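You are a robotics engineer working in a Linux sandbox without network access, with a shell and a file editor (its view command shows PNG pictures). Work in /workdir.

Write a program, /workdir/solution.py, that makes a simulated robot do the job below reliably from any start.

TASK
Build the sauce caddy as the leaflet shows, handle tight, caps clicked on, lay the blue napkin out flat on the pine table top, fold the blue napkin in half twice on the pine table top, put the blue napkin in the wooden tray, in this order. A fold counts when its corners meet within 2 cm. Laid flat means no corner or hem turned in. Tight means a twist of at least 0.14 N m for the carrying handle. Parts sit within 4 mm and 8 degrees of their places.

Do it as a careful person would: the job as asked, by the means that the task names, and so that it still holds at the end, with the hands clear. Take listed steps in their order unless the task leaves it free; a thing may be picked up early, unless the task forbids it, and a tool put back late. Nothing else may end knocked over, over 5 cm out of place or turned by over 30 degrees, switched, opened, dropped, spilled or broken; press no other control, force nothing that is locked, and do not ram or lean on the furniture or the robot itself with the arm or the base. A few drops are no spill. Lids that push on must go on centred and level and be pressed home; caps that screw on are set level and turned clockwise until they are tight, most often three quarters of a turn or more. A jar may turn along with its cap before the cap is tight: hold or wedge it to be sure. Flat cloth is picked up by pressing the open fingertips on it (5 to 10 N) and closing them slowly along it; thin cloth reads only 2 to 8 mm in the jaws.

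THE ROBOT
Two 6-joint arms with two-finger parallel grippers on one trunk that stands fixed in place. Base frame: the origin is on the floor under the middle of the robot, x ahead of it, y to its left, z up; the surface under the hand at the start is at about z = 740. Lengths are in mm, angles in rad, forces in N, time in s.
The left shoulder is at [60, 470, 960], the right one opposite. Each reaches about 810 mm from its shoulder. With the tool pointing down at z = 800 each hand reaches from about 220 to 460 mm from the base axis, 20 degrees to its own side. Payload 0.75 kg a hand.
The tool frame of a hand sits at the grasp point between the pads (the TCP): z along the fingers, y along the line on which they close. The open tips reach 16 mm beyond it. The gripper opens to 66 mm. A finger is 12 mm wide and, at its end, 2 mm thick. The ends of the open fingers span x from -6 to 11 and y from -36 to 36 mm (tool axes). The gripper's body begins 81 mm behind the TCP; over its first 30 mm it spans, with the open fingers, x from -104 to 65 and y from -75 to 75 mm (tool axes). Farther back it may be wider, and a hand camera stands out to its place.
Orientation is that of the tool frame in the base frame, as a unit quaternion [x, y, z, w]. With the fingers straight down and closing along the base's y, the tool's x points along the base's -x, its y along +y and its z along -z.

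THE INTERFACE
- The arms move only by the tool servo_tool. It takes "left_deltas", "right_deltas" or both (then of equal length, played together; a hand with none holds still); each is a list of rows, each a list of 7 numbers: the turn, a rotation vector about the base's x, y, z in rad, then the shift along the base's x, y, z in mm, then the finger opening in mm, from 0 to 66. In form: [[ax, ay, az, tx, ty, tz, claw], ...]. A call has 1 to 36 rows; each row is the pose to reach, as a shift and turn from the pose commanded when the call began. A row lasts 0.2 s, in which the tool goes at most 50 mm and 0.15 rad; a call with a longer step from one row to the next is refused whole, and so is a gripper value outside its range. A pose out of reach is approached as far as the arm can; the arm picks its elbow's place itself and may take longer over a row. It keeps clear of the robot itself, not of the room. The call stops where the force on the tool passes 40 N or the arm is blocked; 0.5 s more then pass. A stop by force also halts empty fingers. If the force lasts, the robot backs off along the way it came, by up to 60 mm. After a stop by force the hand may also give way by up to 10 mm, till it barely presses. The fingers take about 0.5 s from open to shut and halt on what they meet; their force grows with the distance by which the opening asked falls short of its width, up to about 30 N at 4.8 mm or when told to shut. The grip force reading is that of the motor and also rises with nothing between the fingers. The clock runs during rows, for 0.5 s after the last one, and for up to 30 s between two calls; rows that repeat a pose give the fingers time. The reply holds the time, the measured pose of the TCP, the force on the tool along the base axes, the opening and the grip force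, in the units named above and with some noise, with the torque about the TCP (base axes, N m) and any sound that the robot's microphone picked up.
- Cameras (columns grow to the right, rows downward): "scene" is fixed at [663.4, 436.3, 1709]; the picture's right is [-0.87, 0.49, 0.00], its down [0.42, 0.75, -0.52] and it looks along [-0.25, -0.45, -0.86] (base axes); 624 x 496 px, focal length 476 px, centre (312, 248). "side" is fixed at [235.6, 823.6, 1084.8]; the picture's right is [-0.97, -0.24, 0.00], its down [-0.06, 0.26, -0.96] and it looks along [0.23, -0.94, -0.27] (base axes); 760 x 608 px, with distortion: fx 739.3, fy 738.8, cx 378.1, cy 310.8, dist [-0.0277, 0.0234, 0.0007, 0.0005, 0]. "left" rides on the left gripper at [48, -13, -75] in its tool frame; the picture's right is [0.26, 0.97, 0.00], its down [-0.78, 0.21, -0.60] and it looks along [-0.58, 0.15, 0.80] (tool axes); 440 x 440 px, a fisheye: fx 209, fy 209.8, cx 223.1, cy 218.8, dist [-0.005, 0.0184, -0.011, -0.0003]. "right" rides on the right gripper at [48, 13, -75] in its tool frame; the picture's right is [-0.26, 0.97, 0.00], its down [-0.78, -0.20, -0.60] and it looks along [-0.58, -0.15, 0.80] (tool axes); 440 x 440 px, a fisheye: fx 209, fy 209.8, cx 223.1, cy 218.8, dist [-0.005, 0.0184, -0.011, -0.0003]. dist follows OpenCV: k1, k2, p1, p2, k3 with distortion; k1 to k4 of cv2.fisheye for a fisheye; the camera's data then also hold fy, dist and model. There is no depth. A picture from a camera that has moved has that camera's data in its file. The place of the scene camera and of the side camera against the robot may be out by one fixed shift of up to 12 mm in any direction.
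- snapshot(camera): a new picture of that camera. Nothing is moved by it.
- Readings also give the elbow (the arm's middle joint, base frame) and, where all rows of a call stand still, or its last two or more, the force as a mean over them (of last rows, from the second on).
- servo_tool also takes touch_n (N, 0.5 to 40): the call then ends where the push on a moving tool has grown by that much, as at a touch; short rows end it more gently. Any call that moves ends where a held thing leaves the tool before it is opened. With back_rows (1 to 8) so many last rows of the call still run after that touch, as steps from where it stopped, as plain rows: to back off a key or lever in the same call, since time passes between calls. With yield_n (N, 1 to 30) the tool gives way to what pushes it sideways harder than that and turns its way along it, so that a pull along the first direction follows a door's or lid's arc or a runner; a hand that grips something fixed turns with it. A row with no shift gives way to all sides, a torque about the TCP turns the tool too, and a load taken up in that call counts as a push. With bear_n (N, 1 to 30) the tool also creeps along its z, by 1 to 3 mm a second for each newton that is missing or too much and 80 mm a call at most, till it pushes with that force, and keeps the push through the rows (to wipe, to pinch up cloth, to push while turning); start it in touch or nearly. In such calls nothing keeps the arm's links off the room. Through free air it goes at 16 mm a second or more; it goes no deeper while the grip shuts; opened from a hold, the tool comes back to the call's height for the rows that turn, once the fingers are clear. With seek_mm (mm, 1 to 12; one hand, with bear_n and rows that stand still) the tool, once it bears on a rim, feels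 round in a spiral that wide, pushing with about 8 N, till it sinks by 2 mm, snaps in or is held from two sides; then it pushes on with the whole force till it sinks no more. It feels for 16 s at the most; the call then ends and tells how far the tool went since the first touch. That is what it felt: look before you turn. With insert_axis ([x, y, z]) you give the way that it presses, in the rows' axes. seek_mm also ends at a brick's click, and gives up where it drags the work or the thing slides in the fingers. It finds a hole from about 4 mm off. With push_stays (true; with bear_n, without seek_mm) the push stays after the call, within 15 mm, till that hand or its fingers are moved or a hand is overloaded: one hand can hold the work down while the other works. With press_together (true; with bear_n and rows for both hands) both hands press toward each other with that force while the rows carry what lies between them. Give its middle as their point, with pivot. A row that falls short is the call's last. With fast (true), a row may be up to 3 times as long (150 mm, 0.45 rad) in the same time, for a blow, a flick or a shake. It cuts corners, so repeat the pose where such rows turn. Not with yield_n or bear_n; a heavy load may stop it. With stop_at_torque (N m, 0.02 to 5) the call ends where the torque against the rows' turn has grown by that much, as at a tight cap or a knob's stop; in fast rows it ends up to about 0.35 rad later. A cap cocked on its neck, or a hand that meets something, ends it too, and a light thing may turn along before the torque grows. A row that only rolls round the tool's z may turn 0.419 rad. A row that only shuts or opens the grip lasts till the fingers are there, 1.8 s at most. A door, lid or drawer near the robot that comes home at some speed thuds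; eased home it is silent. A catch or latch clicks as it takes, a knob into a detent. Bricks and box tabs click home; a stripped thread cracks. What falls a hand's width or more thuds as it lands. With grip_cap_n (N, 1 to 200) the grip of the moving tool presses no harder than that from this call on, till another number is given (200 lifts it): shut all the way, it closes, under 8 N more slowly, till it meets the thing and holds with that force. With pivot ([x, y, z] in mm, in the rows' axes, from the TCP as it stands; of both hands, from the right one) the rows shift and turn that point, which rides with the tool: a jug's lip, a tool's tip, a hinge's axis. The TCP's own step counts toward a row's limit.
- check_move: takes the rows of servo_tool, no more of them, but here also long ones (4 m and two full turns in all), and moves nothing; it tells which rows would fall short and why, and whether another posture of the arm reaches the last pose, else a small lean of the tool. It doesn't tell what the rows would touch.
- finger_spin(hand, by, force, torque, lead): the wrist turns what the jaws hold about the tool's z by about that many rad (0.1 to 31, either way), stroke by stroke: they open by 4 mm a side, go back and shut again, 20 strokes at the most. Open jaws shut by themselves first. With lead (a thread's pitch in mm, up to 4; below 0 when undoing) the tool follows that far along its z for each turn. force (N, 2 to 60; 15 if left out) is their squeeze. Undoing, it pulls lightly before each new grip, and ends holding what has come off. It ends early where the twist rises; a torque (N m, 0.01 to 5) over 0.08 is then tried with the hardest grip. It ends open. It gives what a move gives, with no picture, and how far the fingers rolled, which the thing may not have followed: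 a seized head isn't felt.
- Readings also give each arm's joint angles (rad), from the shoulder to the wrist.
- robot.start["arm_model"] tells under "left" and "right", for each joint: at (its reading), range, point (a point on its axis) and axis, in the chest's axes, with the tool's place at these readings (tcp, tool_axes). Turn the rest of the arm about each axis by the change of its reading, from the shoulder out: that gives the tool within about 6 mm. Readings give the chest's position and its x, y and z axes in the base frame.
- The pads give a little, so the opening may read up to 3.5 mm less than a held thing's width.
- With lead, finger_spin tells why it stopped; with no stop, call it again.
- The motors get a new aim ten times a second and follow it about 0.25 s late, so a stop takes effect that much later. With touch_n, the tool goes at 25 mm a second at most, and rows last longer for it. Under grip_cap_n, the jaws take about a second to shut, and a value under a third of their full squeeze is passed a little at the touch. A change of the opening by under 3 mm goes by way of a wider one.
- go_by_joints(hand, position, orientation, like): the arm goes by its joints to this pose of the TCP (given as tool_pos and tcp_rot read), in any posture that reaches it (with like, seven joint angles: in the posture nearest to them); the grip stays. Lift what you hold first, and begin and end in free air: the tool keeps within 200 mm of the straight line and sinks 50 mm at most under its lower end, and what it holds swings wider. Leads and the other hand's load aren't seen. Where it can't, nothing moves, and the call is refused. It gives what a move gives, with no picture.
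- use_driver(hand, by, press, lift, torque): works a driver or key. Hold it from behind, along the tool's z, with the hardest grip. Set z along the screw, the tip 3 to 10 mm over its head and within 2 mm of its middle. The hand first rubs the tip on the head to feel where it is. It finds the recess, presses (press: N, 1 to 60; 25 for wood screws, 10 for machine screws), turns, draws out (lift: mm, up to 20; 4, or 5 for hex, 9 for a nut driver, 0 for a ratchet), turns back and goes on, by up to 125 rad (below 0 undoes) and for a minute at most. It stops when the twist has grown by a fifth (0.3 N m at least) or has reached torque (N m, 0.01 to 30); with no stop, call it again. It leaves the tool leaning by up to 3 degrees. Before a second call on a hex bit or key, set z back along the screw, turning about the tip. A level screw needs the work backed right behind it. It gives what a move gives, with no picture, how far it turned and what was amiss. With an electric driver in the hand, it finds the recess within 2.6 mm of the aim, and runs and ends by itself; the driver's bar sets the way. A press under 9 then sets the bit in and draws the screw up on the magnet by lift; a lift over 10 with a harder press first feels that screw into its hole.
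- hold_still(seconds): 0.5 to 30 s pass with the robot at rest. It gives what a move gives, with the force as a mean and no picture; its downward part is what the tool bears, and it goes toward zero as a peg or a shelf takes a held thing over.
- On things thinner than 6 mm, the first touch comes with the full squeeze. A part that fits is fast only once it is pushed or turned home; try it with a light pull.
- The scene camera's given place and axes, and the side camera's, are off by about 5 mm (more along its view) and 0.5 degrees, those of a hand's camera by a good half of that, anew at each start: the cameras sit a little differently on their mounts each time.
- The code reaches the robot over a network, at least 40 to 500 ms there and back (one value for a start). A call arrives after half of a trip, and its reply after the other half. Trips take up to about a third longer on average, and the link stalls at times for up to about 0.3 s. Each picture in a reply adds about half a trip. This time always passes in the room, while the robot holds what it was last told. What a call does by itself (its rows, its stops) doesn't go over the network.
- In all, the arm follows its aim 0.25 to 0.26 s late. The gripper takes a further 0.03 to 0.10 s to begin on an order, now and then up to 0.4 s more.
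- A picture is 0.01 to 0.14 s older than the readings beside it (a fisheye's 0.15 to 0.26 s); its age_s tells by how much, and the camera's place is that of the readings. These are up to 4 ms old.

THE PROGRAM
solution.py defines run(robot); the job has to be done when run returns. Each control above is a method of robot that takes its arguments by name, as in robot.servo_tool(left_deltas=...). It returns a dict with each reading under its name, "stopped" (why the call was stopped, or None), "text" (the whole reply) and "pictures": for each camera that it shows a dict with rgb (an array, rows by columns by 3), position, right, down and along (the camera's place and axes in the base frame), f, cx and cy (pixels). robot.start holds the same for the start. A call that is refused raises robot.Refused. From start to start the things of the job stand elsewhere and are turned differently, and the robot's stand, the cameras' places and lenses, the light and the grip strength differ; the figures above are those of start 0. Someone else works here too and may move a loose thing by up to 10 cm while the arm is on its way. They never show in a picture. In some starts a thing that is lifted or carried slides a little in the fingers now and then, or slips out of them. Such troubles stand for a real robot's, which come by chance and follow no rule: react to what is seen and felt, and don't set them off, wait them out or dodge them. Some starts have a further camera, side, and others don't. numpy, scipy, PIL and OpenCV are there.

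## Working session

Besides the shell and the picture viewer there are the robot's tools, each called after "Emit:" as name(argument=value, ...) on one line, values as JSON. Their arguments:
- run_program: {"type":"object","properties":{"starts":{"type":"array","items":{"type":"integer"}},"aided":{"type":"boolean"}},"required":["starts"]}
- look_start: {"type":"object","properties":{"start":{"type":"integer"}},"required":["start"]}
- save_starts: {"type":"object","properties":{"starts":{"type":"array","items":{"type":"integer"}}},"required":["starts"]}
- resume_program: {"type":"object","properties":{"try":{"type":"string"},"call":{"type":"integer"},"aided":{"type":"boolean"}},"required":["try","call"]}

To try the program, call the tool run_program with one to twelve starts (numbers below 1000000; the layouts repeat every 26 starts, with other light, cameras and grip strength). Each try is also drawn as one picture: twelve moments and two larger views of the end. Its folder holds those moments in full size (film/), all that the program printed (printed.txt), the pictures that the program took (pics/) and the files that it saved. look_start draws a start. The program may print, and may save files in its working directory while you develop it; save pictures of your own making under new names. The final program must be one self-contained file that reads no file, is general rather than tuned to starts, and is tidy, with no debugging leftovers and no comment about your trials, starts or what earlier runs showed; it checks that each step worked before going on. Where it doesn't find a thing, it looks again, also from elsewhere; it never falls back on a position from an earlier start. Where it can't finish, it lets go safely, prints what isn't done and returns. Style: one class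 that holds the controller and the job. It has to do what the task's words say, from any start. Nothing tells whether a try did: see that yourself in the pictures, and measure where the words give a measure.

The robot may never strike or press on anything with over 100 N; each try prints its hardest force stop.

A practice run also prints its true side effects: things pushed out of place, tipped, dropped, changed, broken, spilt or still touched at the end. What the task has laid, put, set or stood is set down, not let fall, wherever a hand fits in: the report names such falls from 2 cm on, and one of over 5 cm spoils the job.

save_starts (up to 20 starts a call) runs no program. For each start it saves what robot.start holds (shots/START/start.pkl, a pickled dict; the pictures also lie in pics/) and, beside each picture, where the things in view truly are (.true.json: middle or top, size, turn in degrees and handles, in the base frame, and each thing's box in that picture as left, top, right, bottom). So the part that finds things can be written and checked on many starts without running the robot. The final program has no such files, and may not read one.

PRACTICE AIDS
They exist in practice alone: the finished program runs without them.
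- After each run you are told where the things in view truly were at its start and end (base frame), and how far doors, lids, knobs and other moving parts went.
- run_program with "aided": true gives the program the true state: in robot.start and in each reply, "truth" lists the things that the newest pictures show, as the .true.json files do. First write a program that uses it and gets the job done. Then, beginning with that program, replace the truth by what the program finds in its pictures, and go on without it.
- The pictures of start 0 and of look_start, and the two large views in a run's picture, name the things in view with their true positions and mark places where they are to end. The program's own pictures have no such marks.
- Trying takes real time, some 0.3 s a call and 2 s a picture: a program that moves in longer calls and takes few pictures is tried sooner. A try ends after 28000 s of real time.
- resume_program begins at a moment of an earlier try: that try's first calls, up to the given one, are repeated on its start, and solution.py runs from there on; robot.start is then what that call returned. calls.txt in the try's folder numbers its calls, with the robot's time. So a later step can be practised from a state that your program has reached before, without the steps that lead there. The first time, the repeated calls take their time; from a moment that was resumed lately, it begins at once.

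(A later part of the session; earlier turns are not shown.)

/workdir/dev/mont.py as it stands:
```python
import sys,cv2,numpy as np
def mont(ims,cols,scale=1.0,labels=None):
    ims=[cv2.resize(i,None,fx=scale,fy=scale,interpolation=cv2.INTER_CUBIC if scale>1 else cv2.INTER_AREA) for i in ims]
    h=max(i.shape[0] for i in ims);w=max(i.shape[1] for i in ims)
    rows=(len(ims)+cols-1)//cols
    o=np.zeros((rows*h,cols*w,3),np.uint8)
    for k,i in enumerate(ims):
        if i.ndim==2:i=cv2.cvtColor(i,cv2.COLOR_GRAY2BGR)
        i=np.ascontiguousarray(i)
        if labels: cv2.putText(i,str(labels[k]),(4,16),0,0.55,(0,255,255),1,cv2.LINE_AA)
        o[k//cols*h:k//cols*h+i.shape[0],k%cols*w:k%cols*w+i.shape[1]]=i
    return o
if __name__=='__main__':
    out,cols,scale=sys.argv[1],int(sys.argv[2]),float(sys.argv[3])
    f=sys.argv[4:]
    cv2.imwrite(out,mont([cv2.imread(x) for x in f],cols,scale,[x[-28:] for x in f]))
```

```bash
cd /workdir; cat src/70_planning.py; cat dev/wrap.py; cat dev/fr2.py dev/fv.py dev/st.py dev/ed.py
```

```text
    # ------------------------------------------------------------ planning

    def arm_spheres(self, hand, track, gap=None):
        """Spheres that cover the arm and its load, for each set of joint angles."""
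        arm = self.arms[hand]
        body = hand_spheres(hand, self.gap(hand) if gap is None else gap)
        for thing in self.carried(hand) if gap is None else ():
            pos, rot = compose(invert(self.tool(hand)), (thing.pos, thing.rot))
            spheres = thing_spheres(thing)
            body = np.vstack([body, np.c_[spheres[:, :3] @ rot.T + pos, spheres[:, 3]]])
        centres = []
        for q in track:
            elbow, wrist, rot = arm_frames(hand, q + arm.error.value[:6])
            centres.append(np.vstack([(body[:, :3] + UP * HAND_LENGTH) @ rot.T + wrist,
                                      np.linspace(elbow, wrist, 6)]))
        return np.array(centres) + arm.error.value[6:], np.r_[body[:, 3], [48] * 6]

    def clearance(self, hand, track, gap=None, ignore=()):
        """How far the arm keeps from everything; given a gap, as if empty and the other parked."""
        centres, radii = self.arm_spheres(hand, track, gap)
        room = centres[..., 2] - TABLE + np.where(radii < 8, 30, 0)
        room = np.minimum(room, norm((centres - SHOULDER[hand])[..., :2]) - 90
                          + 3 * np.maximum(centres[..., 2] - SHOULDER[hand][2], 0))
        room = np.minimum(room, block_distance(centres[..., ::2] - STAND))
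        skipped = [thing.name for thing in (*ignore, *self.carried(hand))]
        for thing in self.things.values():
            if thing.pos is not None and thing.name not in skipped:
                room = np.minimum(room, distance_to(thing, centres))
        if len(self.heap):
            room = np.minimum(room, KDTree(self.heap).query(centres, distance_upper_bound=120)[0] - 4)
        if gap is None:
            others, sizes = self.arm_spheres(OTHER[hand], [self.joints(OTHER[hand])])
            for centre, size in zip(others[0][sizes > 10], sizes[sizes > 10]):
                room = np.minimum(room, norm(centres - centre) - size - 10)
        return (room - radii).min(1)

    def apart(self, tracks):
        """How far the arms keep from each other on tracks that they follow together."""
        if len(tracks) < 2:
            return np.inf
        (a, size_a), (b, size_b) = [self.arm_spheres(hand, track[::-2], OPEN) for hand, track in tracks.items()]
        return (norm(a[:, :, None] - b[:, None]) - size_a[:, None] - size_b).min()

    def swing_to(self, poses, **options):
        """Swings one arm or both to their poses, on a way as wide as keeps them apart."""
        direct = {hand: self.swing(hand, pose) for hand, pose in poses.items()}
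        bow = np.outer(np.sin(np.linspace(0, np.pi, 25)).clip(0) ** .7, np.eye(6)[0])
        choices = [{hand: list(track - width * bow) for hand, track in direct.items()} for width in (0, .1, .2, .3)]
        self.follow(max(choices, key=lambda tracks: min(round(self.apart(tracks), 0), 40)), **options)

    def awkwardness(self, hand, poses, gap, headroom=0., ignore=()):
        """A cost for each pose, which is come at from above; infinite where it can't be taken."""
        joints = np.array([[self.joints_for(hand, raised(pose, height))
                            for height in np.linspace(0, headroom, 3 if headroom else 1)]
                           for pose in poses])
        cost = np.full(len(poses), np.inf)
        fine = within_limits(joints).all(1)
        if fine.any():
            q = joints[fine]
            room = self.clearance(hand, q.reshape(-1, 6), gap, ignore).reshape(len(q), -1).min(1)
            cost[fine] = (np.where(room > 1, 4 * np.exp(-room.clip(0) / 8), np.inf)
                          + 1.5 * ramp(q[:, :, 2].min(1), 1.1, .5) ** 2 + 1.5 * ramp(abs(q[:, 0, 4]), .6, 0) ** 2
                          + ramp(q[:, 0, 1], 1.1, 1.2) + .3 * q[:, 0, 3] ** 2 + .04 * q[:, 0, 5] ** 2)
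        return cost

    def overhead(self, hand, pose, z):
        """The pose raised to a height, and drawn in as far as the arm's reach demands."""
        pos = at_height(pose[0], max(z, pose[0][2]))
        least_bend = JOINT_LOW[2] - .05 + .4 * ramp(pos[2] - pose[0][2], 60, 120)
        for _ in range(20):
            if self.joints_for(hand, (pos, pose[1]))[2] > least_bend:
                break
            pos = pos + 12 * unit((SHOULDER[hand] - pos) * (1, 1, 0))
        return pos, pose[1]

    def travel(self, hand, pose, speed=1.):
        for _ in range(4):
            self.follow({hand: self.way_to(hand, pose)}, speed, rest=2)
            if norm(self.tool(hand)[0] - pose[0]) < 30:
                return
        raise RuntimeError(f'the {hand} arm does not get to where it is sent')

    def way_to(self, hand, pose):
        """A track to a pose in free air that keeps clear of everything."""
        ways = []
        for z in (0, 880, 920, 960, 1000, 1050, 1100, 1160):
            track = self.line(hand, [self.overhead(hand, self.tool(hand), z)])
            top = self.joints_for(hand, self.overhead(hand, pose, z))
            track += list(np.linspace(track[-1], top, 30)) + self.line(hand, [pose], top)
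            room = self.clearance(hand, track)
            ways.append((min(room[12:44].min(), 30), -z, track))
            if ways[-1][0] == 30:
                break
        return max(ways)[2]

    def park(self, hand):
        if norm(self.tool(hand)[0] - self.rest_pose(hand)[0]) > 40:
            self.travel(hand, self.rest_pose(hand))

    def best_grasp(self, hand, thing, pose, tilt, gap, ignore=()):
        """The cost and heading of the best grasp at this tilt, were the thing at this pose."""
        headings = bearing((pose[0] - SHOULDER[hand]) @ pose[1]) * (pose[1][2, 2] > .9) + np.arange(24) * np.pi / 12
        cost = self.awkwardness(hand, [grasp_on(thing, pose, heading, tilt) for heading in headings],
                                gap, HOVER, [thing, *ignore])
        return cost.min(), headings[cost.argmin()]

    def grasp_costs(self, hand, thing, pose, play, tilts=TILTS):
        gap = min(OPEN, grasp_of(thing)[2] + play)
        return np.array([self.best_grasp(hand, thing, pose, tilt, gap, self.mates(thing, pose))[0]
                         + (.5 if tilt >= 0 else 1.5) * abs(tilt) for tilt in tilts])

    def mates(self, thing, pose):
        """The part that the thing is joined to, if the pose is its seat."""
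        return [thing.base] if norm(pose[0] - self.seat(thing)[0]) < 1 else []

    def viewpoint(self, target, places):
        """The hand and pose, with the camera at one of the places, from which to see a point best."""
        options = []
        for hand in self.empty_hands():
            poses, penalties = [], []
            for place, heading, tilt in product(places, np.arange(12) * np.pi / 6, (0, .35, .7)):
                rot = pointing(heading, tilt)
                off_axis = np.arccos(unit(target - place) @ rot[:, 2])
                if off_axis < .3 or (off_axis < .75 and -.3 < unit(target - place) @ rot[:, 0] < .05):
                    poses.append((place - rot @ self.cameras[hand].mount[0], rot))
                    penalties.append(off_axis + norm(target - place) / 300
                                     + norm(place - self.tool(hand)[0]) / 1500)
            if poses:
                cost = self.awkwardness(hand, [raised(pose, -20) for pose in poses], OPEN, 20) + penalties
                options.append((cost.min(), hand, poses[cost.argmin()]))
        cost, hand, pose = min(options, default=(np.inf, None, None))
        return (hand, pose) if np.isfinite(cost) else None

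    def look_at(self, target, places):
        """The views of a point from the best of the places: one, or none if no hand gets there."""
        found = self.viewpoint(target, places)
        if not found:
            return []
        hand, pose = found
        self.park(OTHER[hand])
        self.arms[hand].gap = OPEN
        self.travel(hand, pose)
        return [self.look(hand)]

import pickle, traceback, time as _time
cv2.setNumThreads(1)
class Recorder:
    def __init__(s,rb):
        s.rb=rb;s.start=rb.start;s.Refused=rb.Refused;s.f=open('rec.pkl','wb');s.n=0;s.put('start',{},rb.start)
    def put(s,name,k,r):
        r=dict(r);r['pictures']={c:{**p,'rgb':cv2.imencode('.png',p['rgb'])[1]} for c,p in r.get('pictures',{}).items()}
        pickle.dump((name,k,r),s.f);s.f.flush()
    def __getattr__(s,name):
        def f(**k):
            r=getattr(s.rb,name)(**k);s.n+=1;s.put(name,k,r);return r
        return f
exec(open('/workdir/dev/hooks.py').read())
def run(robot):
    m=__import__('re').match(r'#resume (\S+) (\d+)',BODY)
    job=DevJob.restore(Recorder(robot),m[1],int(m[2])) if m else DevJob(Recorder(robot));t0=_time.time()
    try: exec(open('/workdir/dev/cx.py').read()+BODY,{**globals(),'job':job})
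    except Exception:
        job.say(traceback.format_exc());print(traceback.format_exc().splitlines()[-1])
    job.keep();job.say('END real',round(_time.time()-t0),'cpu',round(_time.process_time()))
"""fr2.py run size cols [starts]: top views before/after each fold step"""
import sys,glob,re,cv2,numpy as np
ims=[];sz=int(sys.argv[2]);cols=int(sys.argv[3])
for d in sorted(glob.glob(f'/workdir/runs/{int(sys.argv[1]):03d}_start*'),key=lambda d:int(d.split('start')[1])):
    s=d.split('start')[1]
    if sys.argv[4:] and s not in sys.argv[4:]:continue
    txt=open(d+'/log.txt').read();on=None;o=[];last=None;var=''.join(re.findall(r'VAR (\S+)',txt)[:1])
    def add(n,t):
        im=cv2.resize(cv2.imread(d+'/top_%04d.png'%n)[45:-45,45:-45],(sz,sz),interpolation=cv2.INTER_AREA);cv2.putText(im,f'{var}{s}:{n} {t}',(2,11),0,.4,(0,0,0));ims.append(im)
    for l in txt.split('\n'):
        if m:=re.search(r'CYCLE (\w+)',l):var=m[1];o.append(var)
        if 'HANG off' in l or 'HANG laid' in l:on=1
        if m:=re.search(r'STEP (\w+)',l):step=m[1]
        if m:=re.search(r'^(\d+) .*NAP (\w+) (\[.*\]\]) open (\d+)',l):
            C=np.array(eval(m[3]))
            if on:
                D=lambda a,b:int(np.linalg.norm(C[a]-C[b]))
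                if step=='fold_across':add(last,'flat');t=str(min([D(0,1),D(2,3)],[D(0,3),D(1,2)]))
                else:t=str(sorted([D(0,1),D(2,3),D(0,3),D(1,2)])+[D(0,2),D(1,3)])
                o.append(step[-5:]+t);add(int(m[1]),t.replace(' ',''));on=None
            last=int(m[1])
    print(var,s,*o)
ims+=[0*ims[0]]*(-len(ims)%cols)
cv2.imwrite('/workdir/v/a.png',np.vstack([np.hstack(ims[i:i+cols]) for i in range(0,len(ims),cols)]))
"""fv.py run size cols start:from:to ... : zoomed side/scene pictures at HANG moments"""
from replay import *
import re
ims=[];sz=int(sys.argv[2]);cols=int(sys.argv[3])
for a in sys.argv[4:]:
    s,lo,hi=(a.split(':')+[0,9999])[:3] if ':' not in a else a.split(':')
    d=f'/workdir/runs/{int(sys.argv[1]):03d}_start{s}';L=records(d);first=pickle.load(open(d+'/states.pkl','rb'))[0]
    for l in open(d+'/log.txt'):
        if (m:=re.search(r'^(\d+) .*HANG (\w+) (\[\[.*?\]\])',l)) and int(lo)<=int(m[1])<=int(hi) and m[2] not in os.environ.get('SKIP','').split():
            p=list(dec(L[int(m[1])-first][2])['pictures'].values())[0];C=np.array(eval(m[3]),float)
            c=(C.min(0)+C.max(0))/2;c[2]=min(max(c[2],760),1000);c[0]=max(c[0],335) if c[1]>-230 else c[0];v=c-p['position'];z=v@p['along']
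            u=np.array([p['cx'],p['cy']])+p['f']*np.array([v@p['right'],v@p['down']])/z;k=sz/(float(os.environ.get('MM',330))*p['f']/z)
            im=cv2.warpAffine(p['rgb'][...,::-1],np.array([[k,0,sz/2-k*u[0]],[0,k,sz*.3-k*u[1]]]),(sz,int(sz*.6)),flags=cv2.INTER_CUBIC)
            cv2.putText(im,f'{s}:{m[1]} {m[2]}',(2,11),0,.4,(0,0,255));ims.append(im)
ims+=[0*ims[0]]*(-len(ims)%cols)
cv2.imwrite('/workdir/v/a.png',np.vstack([np.hstack(ims[i:i+cols]) for i in range(0,len(ims),cols)]))
"""st.py run: one line per start with the flatten attempts"""
import sys,glob,re
for d in sorted(glob.glob(f'/workdir/runs/{int(sys.argv[1]):03d}_start*'),key=lambda d:int(d.split('start')[1])):
    s=open(d+'/log.txt').read();s=s[s.find('BUILT') if 'BUILT' in s else 0:];o=[]
    for l in s.split('\n'):
        if m:=re.search(r'NAP (\w+).* open (\d+) \S+ (.*)',l):o.append(m[2])
        elif '= pinch False' in l:o.append('p!(%s,%s)'%tuple(round(float(x)) for x in l.split()[-2:]))
        elif '> trail' in l:o.append('T')
        elif '= trail False' in l or '= spread False' in l or '= fold False' in l:o.append('!')
        elif m:=re.search(r'> spread \((-?)',l):o.append('S'+(m[1] or '+'))
        elif m:=re.search(r'CYCLE (\w+)',l):o.append('<'+m[1]+'>')
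        elif '= take False' in l:o.append('t!')
        elif m:=re.search(r'STEP (\w+)',l):o.append('['+m[1]+']')
        elif 'out of reach' in l:o.append('r')
        elif 'passed its limit' in l:o.append('F')
        elif 'blocked' in l:o.append('B')
    print(*re.findall(r'VAR (\S+)',open(d+'/log.txt').read())[:1],d.split('start')[1]+':',' '.join(o))
import glob
def rep(a,b,n=1):
    fs=[f for f in glob.glob('/workdir/src/*.py') if a in open(f).read()]
    assert len(fs)==1,(fs,a[:80]);s=open(fs[0]).read();assert n==0 or s.count(a)==n,(s.count(a),a[:80])
    open(fs[0],'w').write(s.replace(a,b))
def span(a,z,b):
    """replace from the start of a up to (not including) z"""
    fs=[f for f in glob.glob('/workdir/src/*.py') if a in open(f).read()]
    assert len(fs)==1,(fs,a[:80]);s=open(fs[0]).read();assert s.count(a)==1,a
    i=s.index(a);k=len(s) if z is None else s.index(z,i+len(a))
    open(fs[0],'w').write(s[:i]+b+s[k:])
def fn(b):
    """replace the function or method of the same name"""
    import re
    m=re.search(r'^( *)def (\w+)\(',b,re.M);ind,name=m.groups();a=f'\n{ind}def {name}('
    fs=[f for f in glob.glob('/workdir/src/*.py') if a in open(f).read()];assert len(fs)==1,(fs,name)
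    s=open(fs[0]).read();i=s.index(a)+1
    e=re.search(r'\n\n+(?= {0,%d}\S)|\n*\Z'%len(ind),s[i:])
    open(fs[0],'w').write(s[:i]+b.strip('\n')+s[i+e.start():])
```

```bash
cd /workdir/dev; cat hooks.py; cat cx.py; cat keys.py; python3 fr2.py 56 200 9
```

```text
np.set_printoptions(precision=2,suppress=True,linewidth=200)
TNAME={'caddy':'sauce caddy','salt':'salt shaker','handle':'carrying handle','tray':'wooden tray','table':'pine table top','leaflet':'leaflet',**{f'{c} bottle':f'{c} squeeze bottle' for c in SAUCES},**{f'{c} cap':f'{c} nozzle cap' for c in SAUCES}}
class DevJob(Job):
    logfile='log.txt'
    def __init__(s,robot):
        s.T={t['name']:t for t in robot.start.get('truth',[])};s.views=[]
        super().__init__(robot)
    def say(s,*a):
        with open(s.logfile,'a') as f: print('%d t%.0f'%(s.robot.n,s.reading['t']),*a,file=f)
    def dump(s):
        return {k:v for k,v in vars(s).items() if k not in('robot','reading','views','things','arms','logfile') and not callable(v)}|dict(
          things={n:{k:(v.name if k=='base' and v else v) for k,v in vars(t).items() if k not in('pose','unknowns')} for n,t in s.things.items()},
          arms={h:{k:(v.name if k=='load' and v else v) for k,v in vars(a).items()} for h,a in s.arms.items()})
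    @classmethod
    def restore(c,robot,run,n):
        f=open(f'/workdir/runs/{run}/states.pkl','rb')
        while True:
            m,d=pickle.load(f)
            if m==n:break
        s=c.__new__(c);s.robot=robot;robot.n=n;s.reading=dict(robot.start);vars(s).update(d)
        s.things={k:Record(**{'fall':0.,**t}) for k,t in d['things'].items()};s.arms={h:Record(**a) for h,a in d['arms'].items()}
        for t in s.things.values():t.base=s.things.get(t.base)
        for a in s.arms.values():a.load=s.things.get(a.load)
        return s
    def keep(s):
        if s.logfile=='log.txt':
            with open('states.pkl','ab') as f:pickle.dump((s.robot.n,s.dump()),f)
    def call(s,control,**k):
        s.keep()
        r=super().call(control,**k)
        s.T.update({t['name']:t for t in r.get('truth',[])})
        x=[l.replace('; the commanded pose is now the measured one','')[:150] for l in r['text'].split('\n') if l and not l.startswith(('left_','right_','chest','t:','stops so far','left joints','right joints'))]
        if control!='snapshot' and (x or r['stopped']): s.say('  <',control,{a:b for a,b in k.items() if 'deltas' not in a and a!='insert_axis'},'STOP' if r['stopped'] else '',x)
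        return r
    def truth(s,name): return s.T.get(TNAME.get(name,name))
    def tr(s,name):
        t=s.truth(name)
        return t and '[T %s z%s tilt %s yaw %s]'%(t['centre'][:2],t['foot_top_z'],t.get('tilt'),t['yaw'])
    def measure(s,views,thing,*a,**k):
        p=thing.pos;r=super().measure(views,thing,*a,**k)
        if len(views)<6 and k.get('reaches')!=(12,7,4,2) and not(len(a)>2 and a[2][0]==5):s.say('  measure',thing.name,thing.pos.round(1),'d',(thing.pos-p).round(1),'axis',np.degrees(thing.rot[:2,2]).round(1),'share %.2f'%r,s.tr(thing.name) or '')
        return r
    def settle(s,hand,pose,*a,**k):
        n=s.robot.n;r=super().settle(hand,pose,*a,**k);p,R=s.tool(hand)
        s.say('  settle',s.robot.n-n,(p-pose[0]).round(1),np.degrees(turn_vector(R@pose[1].T)).round(1));return r
    def press(s,hand,*a,**k):
        p=s.tool(hand)[0];r=super().press(hand,*a,**k);L=s.arms[hand].load
        s.say('  press',a,k,'moved',(s.tool(hand)[0]-p).round(1),'F',s.reading[hand+'_ft_force'],'gap',s.gap(hand),'load-seat',(L.pos-s.seat(L)[0]).round(1) if L is not None and L.base is not None else '');return r
def _short(x):
    if isinstance(x,Record):return getattr(x,'name','rec')
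    if isinstance(x,np.ndarray):return str(x.round(1).tolist()) if x.size<13 and x.shape!=(3,3) else 'arr'
    if isinstance(x,(list,tuple)):return '('+','.join(map(_short,x[:6]))+')'
    if isinstance(x,dict):return '{'+','.join(f'{k}:{_short(v)}' for k,v in x.items())+'}'
    if isinstance(x,float):return '%.2f'%x
    return getattr(x,'__name__',str(x))
def _trace(name):
    import functools
    def f(s,*a,**k):
        s.say('>',name,_short(a));r=getattr(Job,name)(s,*a,**k)
        if r is not None:s.say('=',name,_short(r),'gaps',s.gap('left'),s.gap('right'))
        return r
    if hasattr(Job,name):setattr(DevJob,name,functools.wraps(getattr(Job,name))(f))
for _n in open('/workdir/dev/traced.txt').read().split():_trace(_n)
def pairs(t):
    C=np.array(t['own_corners']);return [(f'{a}{b}',int(round(norm(C[a]-C[b])))) for a in range(4) for b in range(a) if norm(C[a]-C[b])<70]
def _draw(s,tag,vs,o,marks=()):
    t=s.truth('blue napkin');c=np.array([420.,0,TABLE+2]) if o is None else (o.min(0)+o.max(0))/2
    s.say('NAP',tag,*([np.array(t['own_corners']).astype(int).tolist(),'open',round(100*t.get('lies_open',0)),t.get('top_z'),pairs(t)] if t else []))
    P=grid(c,220,220,1).reshape(441,441,3).transpose(1,0,2)[::-1,::-1]
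    acc=0;W=0
    for v in vs:
        px=project(v,P);w=(sample(v.free,px)*(sample(np.maximum(v.maps['cloth'],v.maps['bare']),px)+.01)*v.focal[0]/norm(P-v.pos)*abs(unit(P-v.pos)[...,2]))**8+1e-25
        acc=acc+w[...,None]*sample(v.smooth,px)/s.cameras[v.name].pine*(200,160,105);W=W+w[...,None]
    im=np.ascontiguousarray((255*np.clip(acc/W,0,1)**.8).astype(np.uint8)[...,::-1])
    uv=lambda p:(220-(np.asarray(p,float)-c)[...,1::-1])
    if o is not None:
        dots(im,uv(o[::4]),1,(0,255,255),4)
        K=corners_of(o);s.say('   area %.0f'%area(o)**.5,[(*k.pos[:2].astype(int).tolist(),int(np.degrees(k.angle)),int(k.blunt)) for k in K])
        for k in K:dots(im,uv(k.pos),1,(0,160,0),20)
    if t:
        for i,p in enumerate(t['own_corners']):dots(im,uv(p),1,(0,0,255),14);cv2.putText(im,str(i),tuple((uv(p)+4).astype(int).tolist()),0,.45,(0,0,255))
    for m in marks:dots(im,uv(m),1,(255,255,255),24)
    cv2.putText(im,f'{s.robot.n} {tag} {c[:2].astype(int)}',(3,14),0,.5,(0,0,0))
    if s.logfile=='log.txt':cv2.imwrite('top_%04d.png'%s.robot.n,im)
    return im
DevJob.draw=_draw
def dots(im,uv,sc,col,r=7):
    for u in np.reshape(uv,(-1,2)):
        if np.abs(u).max()<2000:cv2.circle(im,tuple((((u+.5)*sc-.5)*8).astype(int).tolist()),r,col,-1,cv2.LINE_AA,3)
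def _hang(s,tag):
    s.look('side' if 'side' in s.cameras else 'scene');t=s.truth('blue napkin')
    s.say('HANG',tag,*([np.array(t['own_corners']).astype(int).tolist(),pairs(t)] if t else []),'tips',s.fingertips('left').round(),s.fingertips('right').round(),'span %.1f'%norm(s.fingertips('left')-s.fingertips('right')),'Fy',s.reading['left_ft_force'][1],s.reading['right_ft_force'][1],'g',s.gap('left'),s.gap('right'))
DevJob.hang=_hang

import pickle,sys,json
S=[8+26*k for k in range(12)];K={}
for i,s in enumerate(S):
    st=pickle.load(open(f'/workdir/shots/{s}/start.pkl','rb'))
    K[int(round(st['left_tool_pos'][0]*10))]=sys.argv[1][i%len(sys.argv[1])]
    if len(sys.argv)>2:
        j=json.load(open(f'/workdir/shots/{s}/pics/000_scene.true.json'));j=j if isinstance(j,list) else j['things']
        print(s,'side' in st['pictures'],st['left_tool_pos'],[t.get('own_corners') for t in j if 'napkin' in t['name']],[t['centre'] for t in j if 'leaf' in t['name']])
assert len(K)==12
print('KEYS=',K)
A 8 cross[4, 7] along[7, 14, 172, 183, 18, 175] cross[38, 35] along[27, 52, 115, 150, 56, 140] tray[38, 42, 112, 155, 45, 145]
B 34 cross[11, 22] along[19, 25, 32, 36, 13, 13] tray[19, 27, 33, 40, 8, 15]
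A 60 cross[22, 19] along[14, 17, 31, 35, 49, 17] tray[14, 42, 56, 72, 55, 27]
B 86 cross[13, 8] along[4, 16, 16, 22, 15, 21] tray[5, 15, 18, 25, 14, 22]
A 112 cross[5, 23] along[17, 20, 34, 34, 49, 22] tray[15, 19, 38, 39, 52, 26]
B 138
A 164 cross[4, 6] along[2, 15, 38, 47, 38, 18] tray[3, 27, 29, 29, 25, 27]
B 190 cross[21, 17] along[15, 19, 91, 95, 93, 90]
A 216 cross[44, 32] along[15, 65, 91, 147, 77, 132]
B 242 cross[54, 37] along[30, 44, 46, 62, 18, 90] tray[30, 45, 47, 74, 34, 92]
A 268 cross[27, 41]
B 294
```

View /workdir/v/a.png

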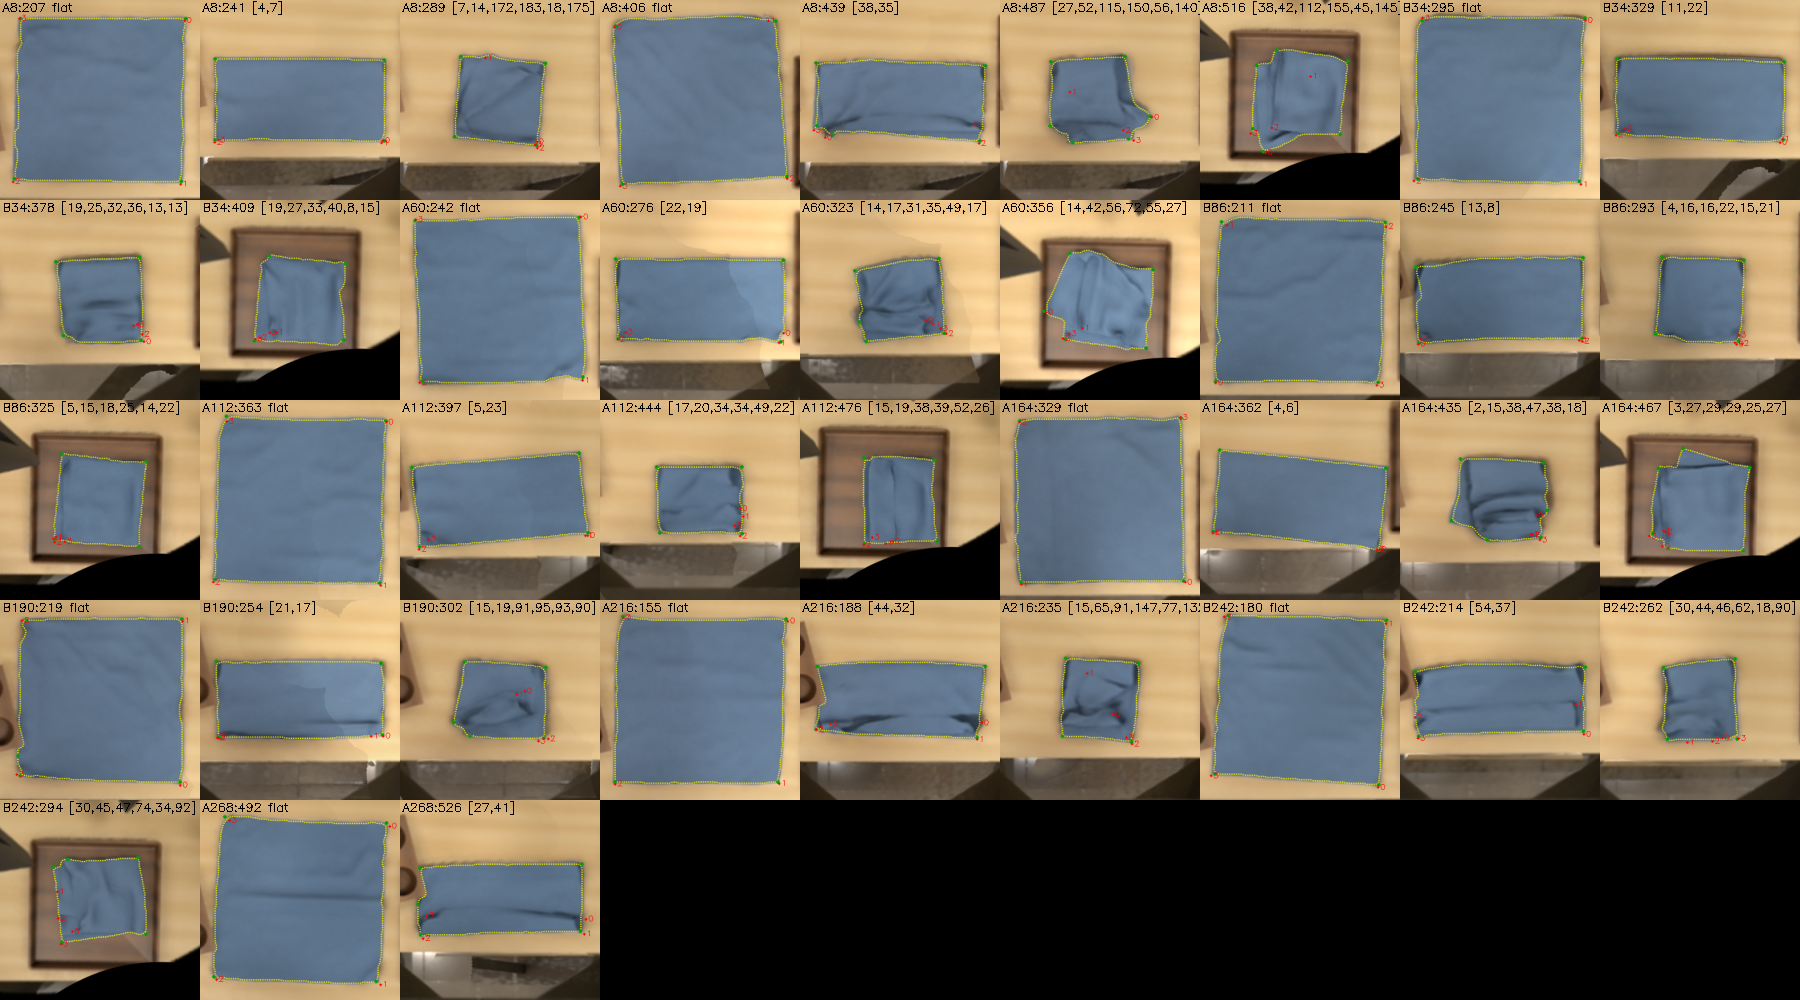

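```bash
cd /workdir/dev; MM=380 python3 fv.py 56 450 4 216:155:190 242:180:215 268:492:527 8:207:242 164:329:363; grep -h HANG ../runs/056_start216/log.txt | sed -n 1,12p | cut -c1-250
```

```text
115 t226 HANG taut [[438, -190, 945], [444, -171, 941], [418, 96, 949], [431, 92, 956]] [('10', 20), ('32', 15)] tips [ 426.   93. 1081.] [ 425. -189. 1065.] span 282.7 Fy -4.9 4.4 g 1.3 1.6
147 t285 HANG taut [[422, -200, 1074], [443, -159, 797], [435, 117, 809], [421, 93, 1095]] [] tips [ 421.   95. 1079.] [ 422. -188. 1066.] span 283.1 Fy -6.6 5.5 g 1.6 1.4
174 t326 HANG held [[539, -206, 765], [282, -173, 741], [307, 115, 741], [546, 75, 741]] [] tips [535.  74. 751.] [ 541. -193.  756.] span 267.3 Fy -3.5 2.9 g 1.5 1.6
181 t336 HANG down [[305, -183, 758], [282, -163, 741], [296, 107, 741], [331, 100, 743]] [('10', 35), ('32', 36)] tips [319. 103. 746.] [ 306. -171.  747.] span 274.0 Fy -0.5 0.2 g 1.5 1.6
184 t342 HANG off [[310, -174, 774], [281, -166, 741], [298, 116, 741], [308, 92, 760]] [('10', 45), ('32', 32)] tips [310. 107. 847.] [ 295. -171.  848.] span 278.4 Fy 0.0 0.8 g 30.0 29.6
196 t366 HANG swivelled [[561, -110, 776], [554, -138, 741], [271, -117, 741], [293, -108, 751]] [('10', 45), ('32', 26)] tips [302. -96. 741.] [549. -27. 743.] span 256.7 Fy 3.6 -2.0 g 0.1 0.0
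221 t400 HANG held [[520, -120, 786], [559, -127, 741], [274, -114, 741], [296, -102, 751]] [('10', 60), ('32', 27)] tips [536. -19. 749.] [ 526. -113.  757.] span 94.6 Fy -3.6 2.7 g 2.2 7.7
228 t411 HANG down [[306, -107, 785], [389, -33, 755], [267, -107, 741], [278, -97, 744]] [('20', 59), ('30', 51), ('32', 15)] tips [309.  -3. 749.] [ 305. -101.  748.] span 98.4 Fy -4.2 4.6 g 2.2 2.5
231 t417 HANG off [[318, -77, 788], [390, -31, 755], [266, -110, 741], [277, -100, 743]] [('30', 65), ('32', 15)] tips [307.   6. 831.] [ 298. -108.  848.] span 114.8 Fy -2.6 0.1 g 30.1 30.1
327 t590 HANG taut [[435, 93, 810], [424, 58, 1078], [384, -127, 1042], [444, -161, 799]] [] tips [ 423.   60. 1079.] [ 422. -148. 1061.] span 208.5 Fy -7.0 6.2 g 1.7 1.6
359 t654 HANG taut [[437, -154, 842], [439, 108, 889], [432, 76, 1057], [423, -184, 1104]] [] tips [ 421.   82. 1093.] [ 420. -180. 1086.] span 262.4 Fy -6.3 7.2 g 2.1 2.1
390 t713 HANG taut [[420, -194, 1095], [422, 86, 1088], [407, 118, 834], [407, -144, 826]] [] tips [ 422.   88. 1086.] [ 421. -181. 1087.] span 269.2 Fy -5.4 6.3 g 2.1 1.5
```

View /workdir/v/a.png

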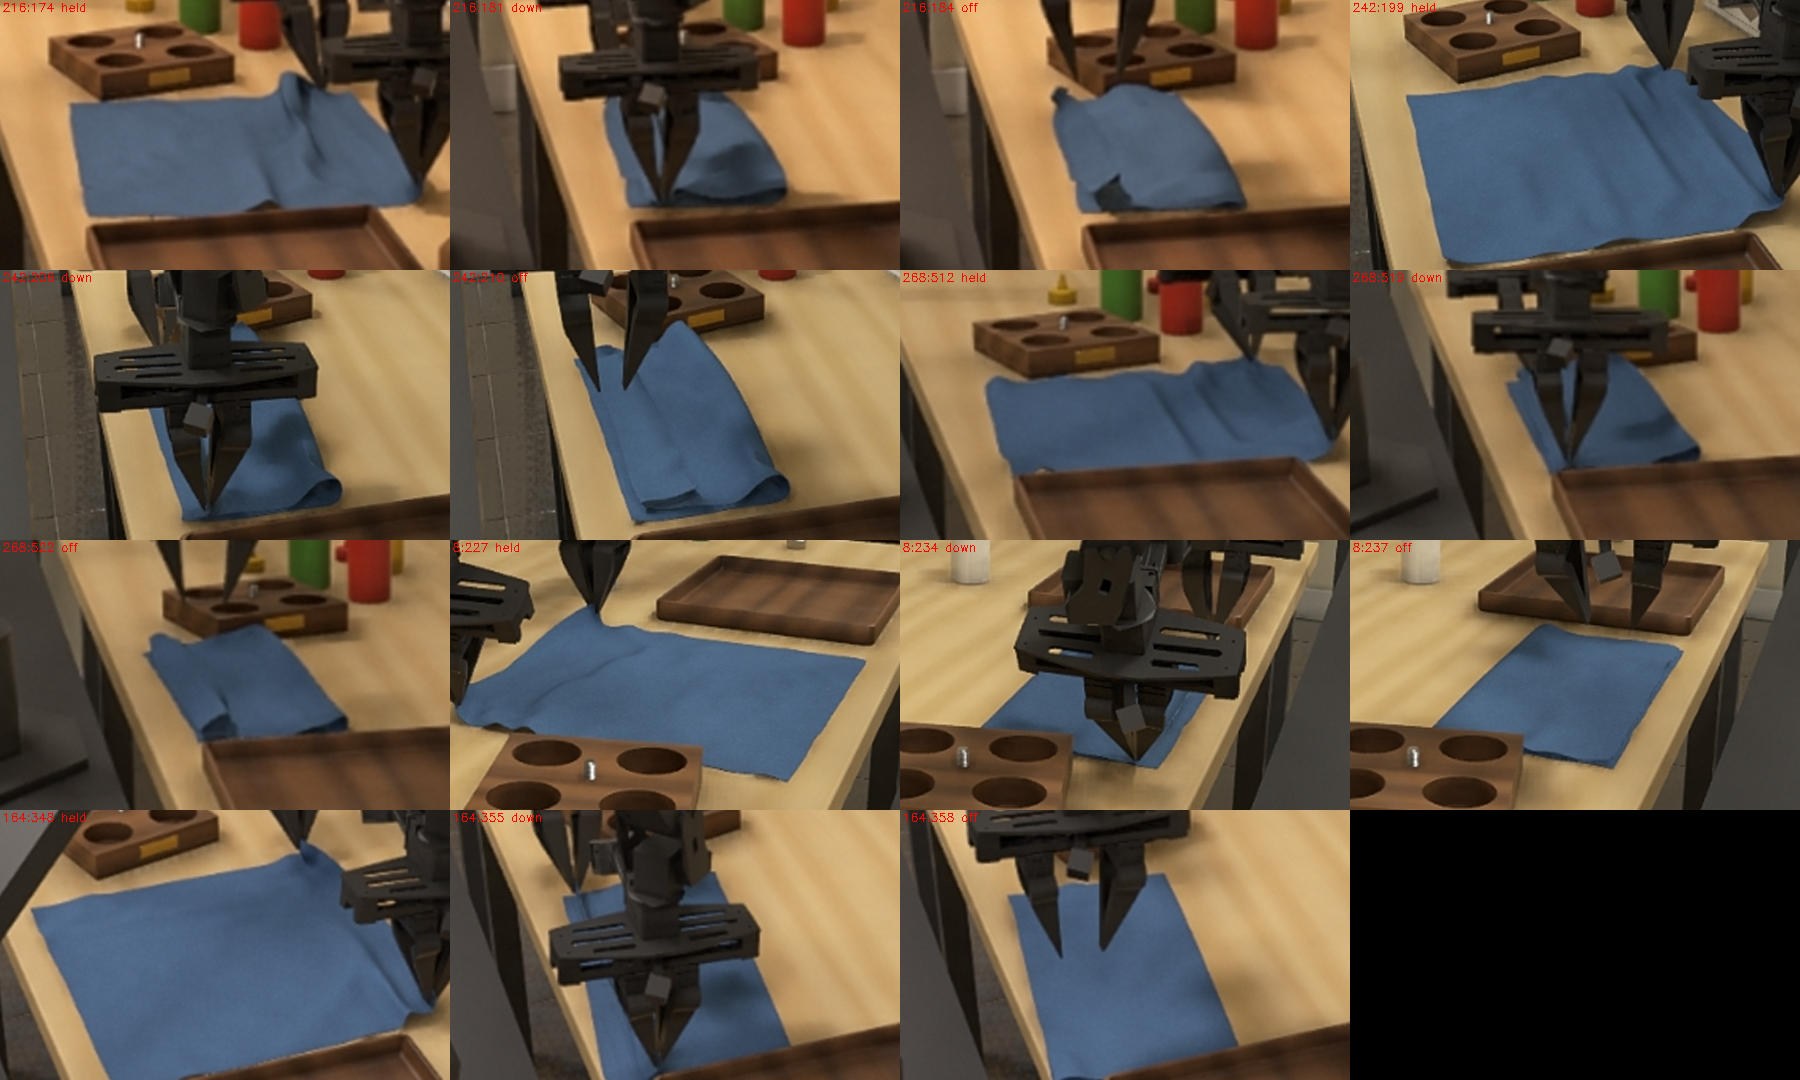

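```bash
cd /workdir/dev; cat replay.py; cat traced.txt; python3 st.py 56; python3 st.py 58; sed -n '/^13[0-9] /,/^155 /p' ../runs/056_start216/log.txt | cut -c1-220 | head -60
```

```text
import pickle,sys,os,glob,time
os.environ.setdefault('OMP_NUM_THREADS','1');os.environ.setdefault('OPENBLAS_NUM_THREADS','1')
from sol import *
import sol
from mont import mont
cv2.setNumThreads(1)
exec(open('/workdir/dev/hooks.py').read())
def records(run):
    f=open(f'{run}/rec.pkl','rb');L=[]
    while True:
        try:L.append(pickle.load(f))
        except Exception:return L
def dec(r): return {**r,'pictures':{c:{**p,'rgb':cv2.imdecode(p['rgb'],1)} for c,p in r['pictures'].items()}}
class End(BaseException):pass
class Replay:
    class Refused(Exception):pass
    def __init__(s,run,stop=None): s.L=records(run);s.start=dec(s.L[0][2]);s.n=0;s.stop=stop
    def __getattr__(s,name):
        def f(**k):
            s.n+=1
            if s.n>=len(s.L) or s.L[s.n][0]!=name or (s.stop and s.n>s.stop): raise End(s.n,name)
            return dec(s.L[s.n][2])
        return f
def rundir(s,n=None): return sorted(glob.glob(f'/workdir/runs/{"%03d"%n if n else "*"}_start{s}'))[-1]
def mk(run,stop=None,log='/dev/null'):
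    j=DevJob(Replay(run,stop));j.logfile=log;return j
COL=dict(red=(0,0,255),green=(0,255,0),yellow=(0,255,255),blue=(255,0,0),brown=(0,70,140),white=(255,255,255),dark=(120,0,120),pine=(90,110,110))
def paint(v): return np.clip(sum(v.maps[k][...,None]/255*np.array(c) for k,c in COL.items()),0,255).astype(np.uint8)
def dots(im,uv,sc,col,r=7):
    for u in np.reshape(uv,(-1,2)):
        if np.abs(u).max()<2000:cv2.circle(im,tuple((((u+.5)*sc-.5)*8).astype(int).tolist()),r,col,-1,cv2.LINE_AA,3)
def show(v,things=(),sc=1,sight=(),mask=True):
    im=cv2.resize(v.smooth[...,::-1],None,fx=sc,fy=sc,interpolation=cv2.INTER_CUBIC)
    if mask:cv2.drawContours(im,cv2.findContours(cv2.resize(v.free,None,fx=sc,fy=sc,interpolation=0),cv2.RETR_LIST,1)[0],-1,(160,0,160),1)
    for t in things:
        if t.pos is None:continue
        P=template('leaflet')[0] if t.kind=='leaflet' else np.vstack([e[0] for e in outlines(t,(v.pos-t.pos)@t.rot)])
        dots(im,project(v,P@t.rot.T+t.pos),sc,(255,255,0))
    for s in sight:
        if s.view is v:dots(im,s.pixels,sc,(0,0,255))
    return im
def at(run,n):
    """Job restored just before call n+1 of a (possibly resumed) run"""
    d=f'/workdir/runs/{run}';first=pickle.load(open(d+'/states.pkl','rb'))[0]
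    rb=Replay(d);j=DevJob.restore(rb,run,n);j.logfile='/dev/stdout';rb.n=n-first
    for _,_,r in rb.L[:rb.n+1]:j.reading.update(r)
    return j
route way_up examine pick set_down look_at fit lower locate seated pinch spread trail hover fold take_by_tip give_up_hold make_room free_hands swivel take
A 8: 19 T 24 S+ 61 p!(0,0) t! 62 S- 99 [fold_across] p!(0,2) t! ! 98 [fold_across] 51 [fold_along] 52 r r 26 26 T 20 T 29 S+ 44 S- 97 [fold_across] 46 [fold_along] 46 r r r 25 [tray] 26
B 34: 19 T 25 S+ 64 p!(0,0) t! 64 p!(0,2) t! 65 p!(0,1) t! 65 p!(0,1) t! 66 p!(0,1) t! 67 S- 98 [fold_across] 50 [fold_along] 50 r r r 26 26 [tray] 25
A 60: 19 T 25 p!(0,2) t! 27 S+ 62 p!(0,0) t! 65 p!(0,1) t! 66 S- 97 [fold_across] 52 [fold_along] 51 24 24 [tray] 28
B 86: 19 T 26 S- 77 S+ 95 S+ 97 [fold_across] p!(0,2) t! ! 97 [fold_across] 50 [fold_along] 50 26 26 [tray] 26
A 112: 19 T 25 S+ 52 p!(0,2) t! 54 S+ 58 S+ 59 p!(0,1) t! 60 p!(0,1) t! 61 S- 99 [fold_across] p!(0,1) t! ! 98 [fold_across] p!(0,1) t! ! 99 [fold_across] 51 [fold_along] 51 21 21 [tray] 21
B 138: 19 T 26 T 26 p!(0,2) t! 26 T 25 T 28 p!(0,2) t! 29 S- 56 p!(1,0) t! 57 S- 60 p!(2,0) t! 62 S- 58 p!(2,0) t! 60 S- 67 S+ 94 S+ 95
A 164: 19 T 27 S+ 50 S- 82 p!(0,2) t! 82 S+ 96 p!(0,2) t! 95 S+ 96 S+ 99 [fold_across] p!(0,2) t! ! 99 [fold_across] 51 [fold_along] 51 p!(0,2) t! ! 49 [fold_along] 26 26 [tray] 29
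B 190: 19 T 27 S- 38 S+ 59 r S+ 83 S- 96 [fold_across] 46 [fold_along] 46 r r r r 25 25 T 21 T 27 p!(1,0) t! 28 T 39 p!(0,66) t! 39 S- 69 S+ 97
A 216: 19 T 25 S+ 50 S- 99 [fold_across] 44 [fold_along] 45 22 22 T 20 p!(66,0) t! 21 T 45 S+ 86 S+ 88 S- 97 p!(2,0) t! 97 S+ 97
B 242: 19 T 27 T 25 S+ 53 S- 97 [fold_across] 43 [fold_along] 42 22 22 [tray] 24
A 268: 19 T 27 S- 52 p!(0,2) t! 54 p!(0,2) t! 54 S+ 96 p!(2,0) t! 95 r p!(2,0) t! 95 S+ 97 S- 97 p!(2,0) t! 96 S+ 97 p!(2,0) t! 95 S+ 96 S- 99 [fold_across] p!(0,2) t! ! 97 [fold_across] 42
B 294: 19 T 26 S+ 70 p!(0,0) t! 71 p!(2,0) t! 71 p!(2,0) t! 71 S- ! T 34 S+ 95 p!(2,0) t! 94 S- 98 S+ 97 r p!(0,1) t! 97 r r S+ 88 r S+ 93 p!(0,2) t! 94
A 8: <A> 19 T 28 S+ 47 S- 89 S+ 98 S+ 97 S- 97 S+ 100 [fold_across] 43 [fold_along] 43 20 <B> 20 T 22 T 31 S- 56 S+ 96 [fold_across] 43 [fold_along] 42 ! 43 [fold_along] ! 40 [fold_along] ! r B 40
B 34: <B> 19 T 29 S+ 57 p!(0,0) S- 97 S+ 97 S+ 98 S- 97 S+ 97 S+ 98 S+ 94 S+ 96 S- F ! 98 p!(0,1) r r r r r r r r p!(0,1) r r r r r r p!(0,1) r r r r r r r r p!(0,1) t! 98 p!(2,0) S+ 97 S+ 97
A 60: <A> 19 T 27 S- 81 p!(2,0) S+ 93 S+ 96 [fold_across] 45 [fold_along] 46 23 <B> 23 T 37 S+ 65 S- 96 [fold_across] 43 [fold_along] 45 21 <A> 21 T 32 S- 66 S+ 94 S+ 95
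B 86: <B> 19 T 27 S+ 42 S- 45 S+ 88 S+ 94 S- 97 S+ 97 S+ 96 S+ 96 S+ 96 p!(2,0) S- 96 S+ 94 S- 95 S+ 96
A 112: <A> 19 T 26 T 28 T 26 S+ 37 r S- 94 p!(1,0) S+ 93 p!(2,0) r r r r S+ 42 p!(66,0) p!(66,0) p!(66,0) T 18 21 23 21
B 138: <B> 19 T 25 S+ 79 p!(2,0) p!(2,0) S- 95 S+ ! T ! B 19 T 32 S- 51 S+ 94 S- F 97 S+ 97 [fold_across] 44 [fold_along] 43 t! ! 43 [fold_along] t! ! 43 [fold_along] t! ! 43 <A> 43 S- F ! 54 S+ 98 [fold_across] 42 [fold_along] 43 21 <B> 21 p!(66,1) T 24
A 164: <A> 19 T 24 p!(0,2) S- F 80 S+ 94 p!(2,0) r r r S+ 96 S- 96 [fold_across] 46 [fold_along] 46 22 <B> 22 T 23 T 32 S+ 41 T 24 p!(2,0) S+ 53 p!(0,2) S- 96 [fold_across] 43 [fold_along] 43 r ! r 24 [fold_along] ! 25
B 190: <B> 19 T 25 S- 49 S+ 95 S+ 96 S+ 95 S+ 96 S+ 97 S+ 97 S+ 97 S+ 97 S- 97 S+ 97 S+ 98 S+ 96 S+ 96
A 216: <A> 19 T 26 S- 57 S+ 95 S+ 96 [fold_across] 42 [fold_along] 43 r r 21 <B> 21 r p!(66,0) r r r r r r r r p!(66,0) p!(66,0) r r r r r r r r p!(66,0) t! 21 p!(66,0) p!(66,0) p!(66,0) T 31 S+ 57 S- 96 p!(2,0) p!(2,0) S+ 95 p!(0,2) S- 97 S+ 98
B 242: <B> 19 T 26 S+ 55 S- 98 [fold_across] 42 [fold_along] 45 r 20 <A> 20 T 25 S+ 56 p!(2,0) S- 97 [fold_across] 45 [fold_along] 45 ! 26 [fold_along] r r 15 <B> 15 T 26 S+ 48
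A 268: <A> 19 T 25 S- 47 S+ 98 [fold_across] p!(2,0) p!(2,0) 44 [fold_along] 44 r r 23 <B> 23 r r r r r r r T 36 S+ 48 S- 96 S+ 90 S- 94 p!(0,2) S+ 98 S+ 97 S+ 97 S+ 98 S+ 97
B 294: <B> 19 T 30 p!(2,0) S- F ! 36 S- 37 T 27 S+ 53 S- ! 96 S+ 98 S- 98 S+ 98 [fold_across] 44 [fold_along] 45 21 <A> 21 T 32 S- 57 S+ 92 S+ 95
130 t260   settle 1 [ 0.3  1.5 -1.4] [0.1 0.1 0.5]
142 t273 = pinch True gaps 1.6 1.4
142 t273 = take True gaps 1.6 1.4
142 t273 > spread (-1)
147 t285 HANG taut [[422, -200, 1074], [443, -159, 797], [435, 117, 809], [421, 93, 1095]] [] tips [ 421.   95. 1079.] [ 422. -188. 1066.] span 283.1 Fy -6.6 5.5 g 1.6 1.4
149 t296 = spread True gaps 1.7 1.4
151 t301 > give_up_hold ()
155 t304   measure tray [ 378.7 -352.6  740. ] d [-0.   0.1 -0. ] axis [-0. -0.] share 0.90 [T [377.0, -354.0] z[740.0, 762.0] tilt 0 yaw -91.0]
```

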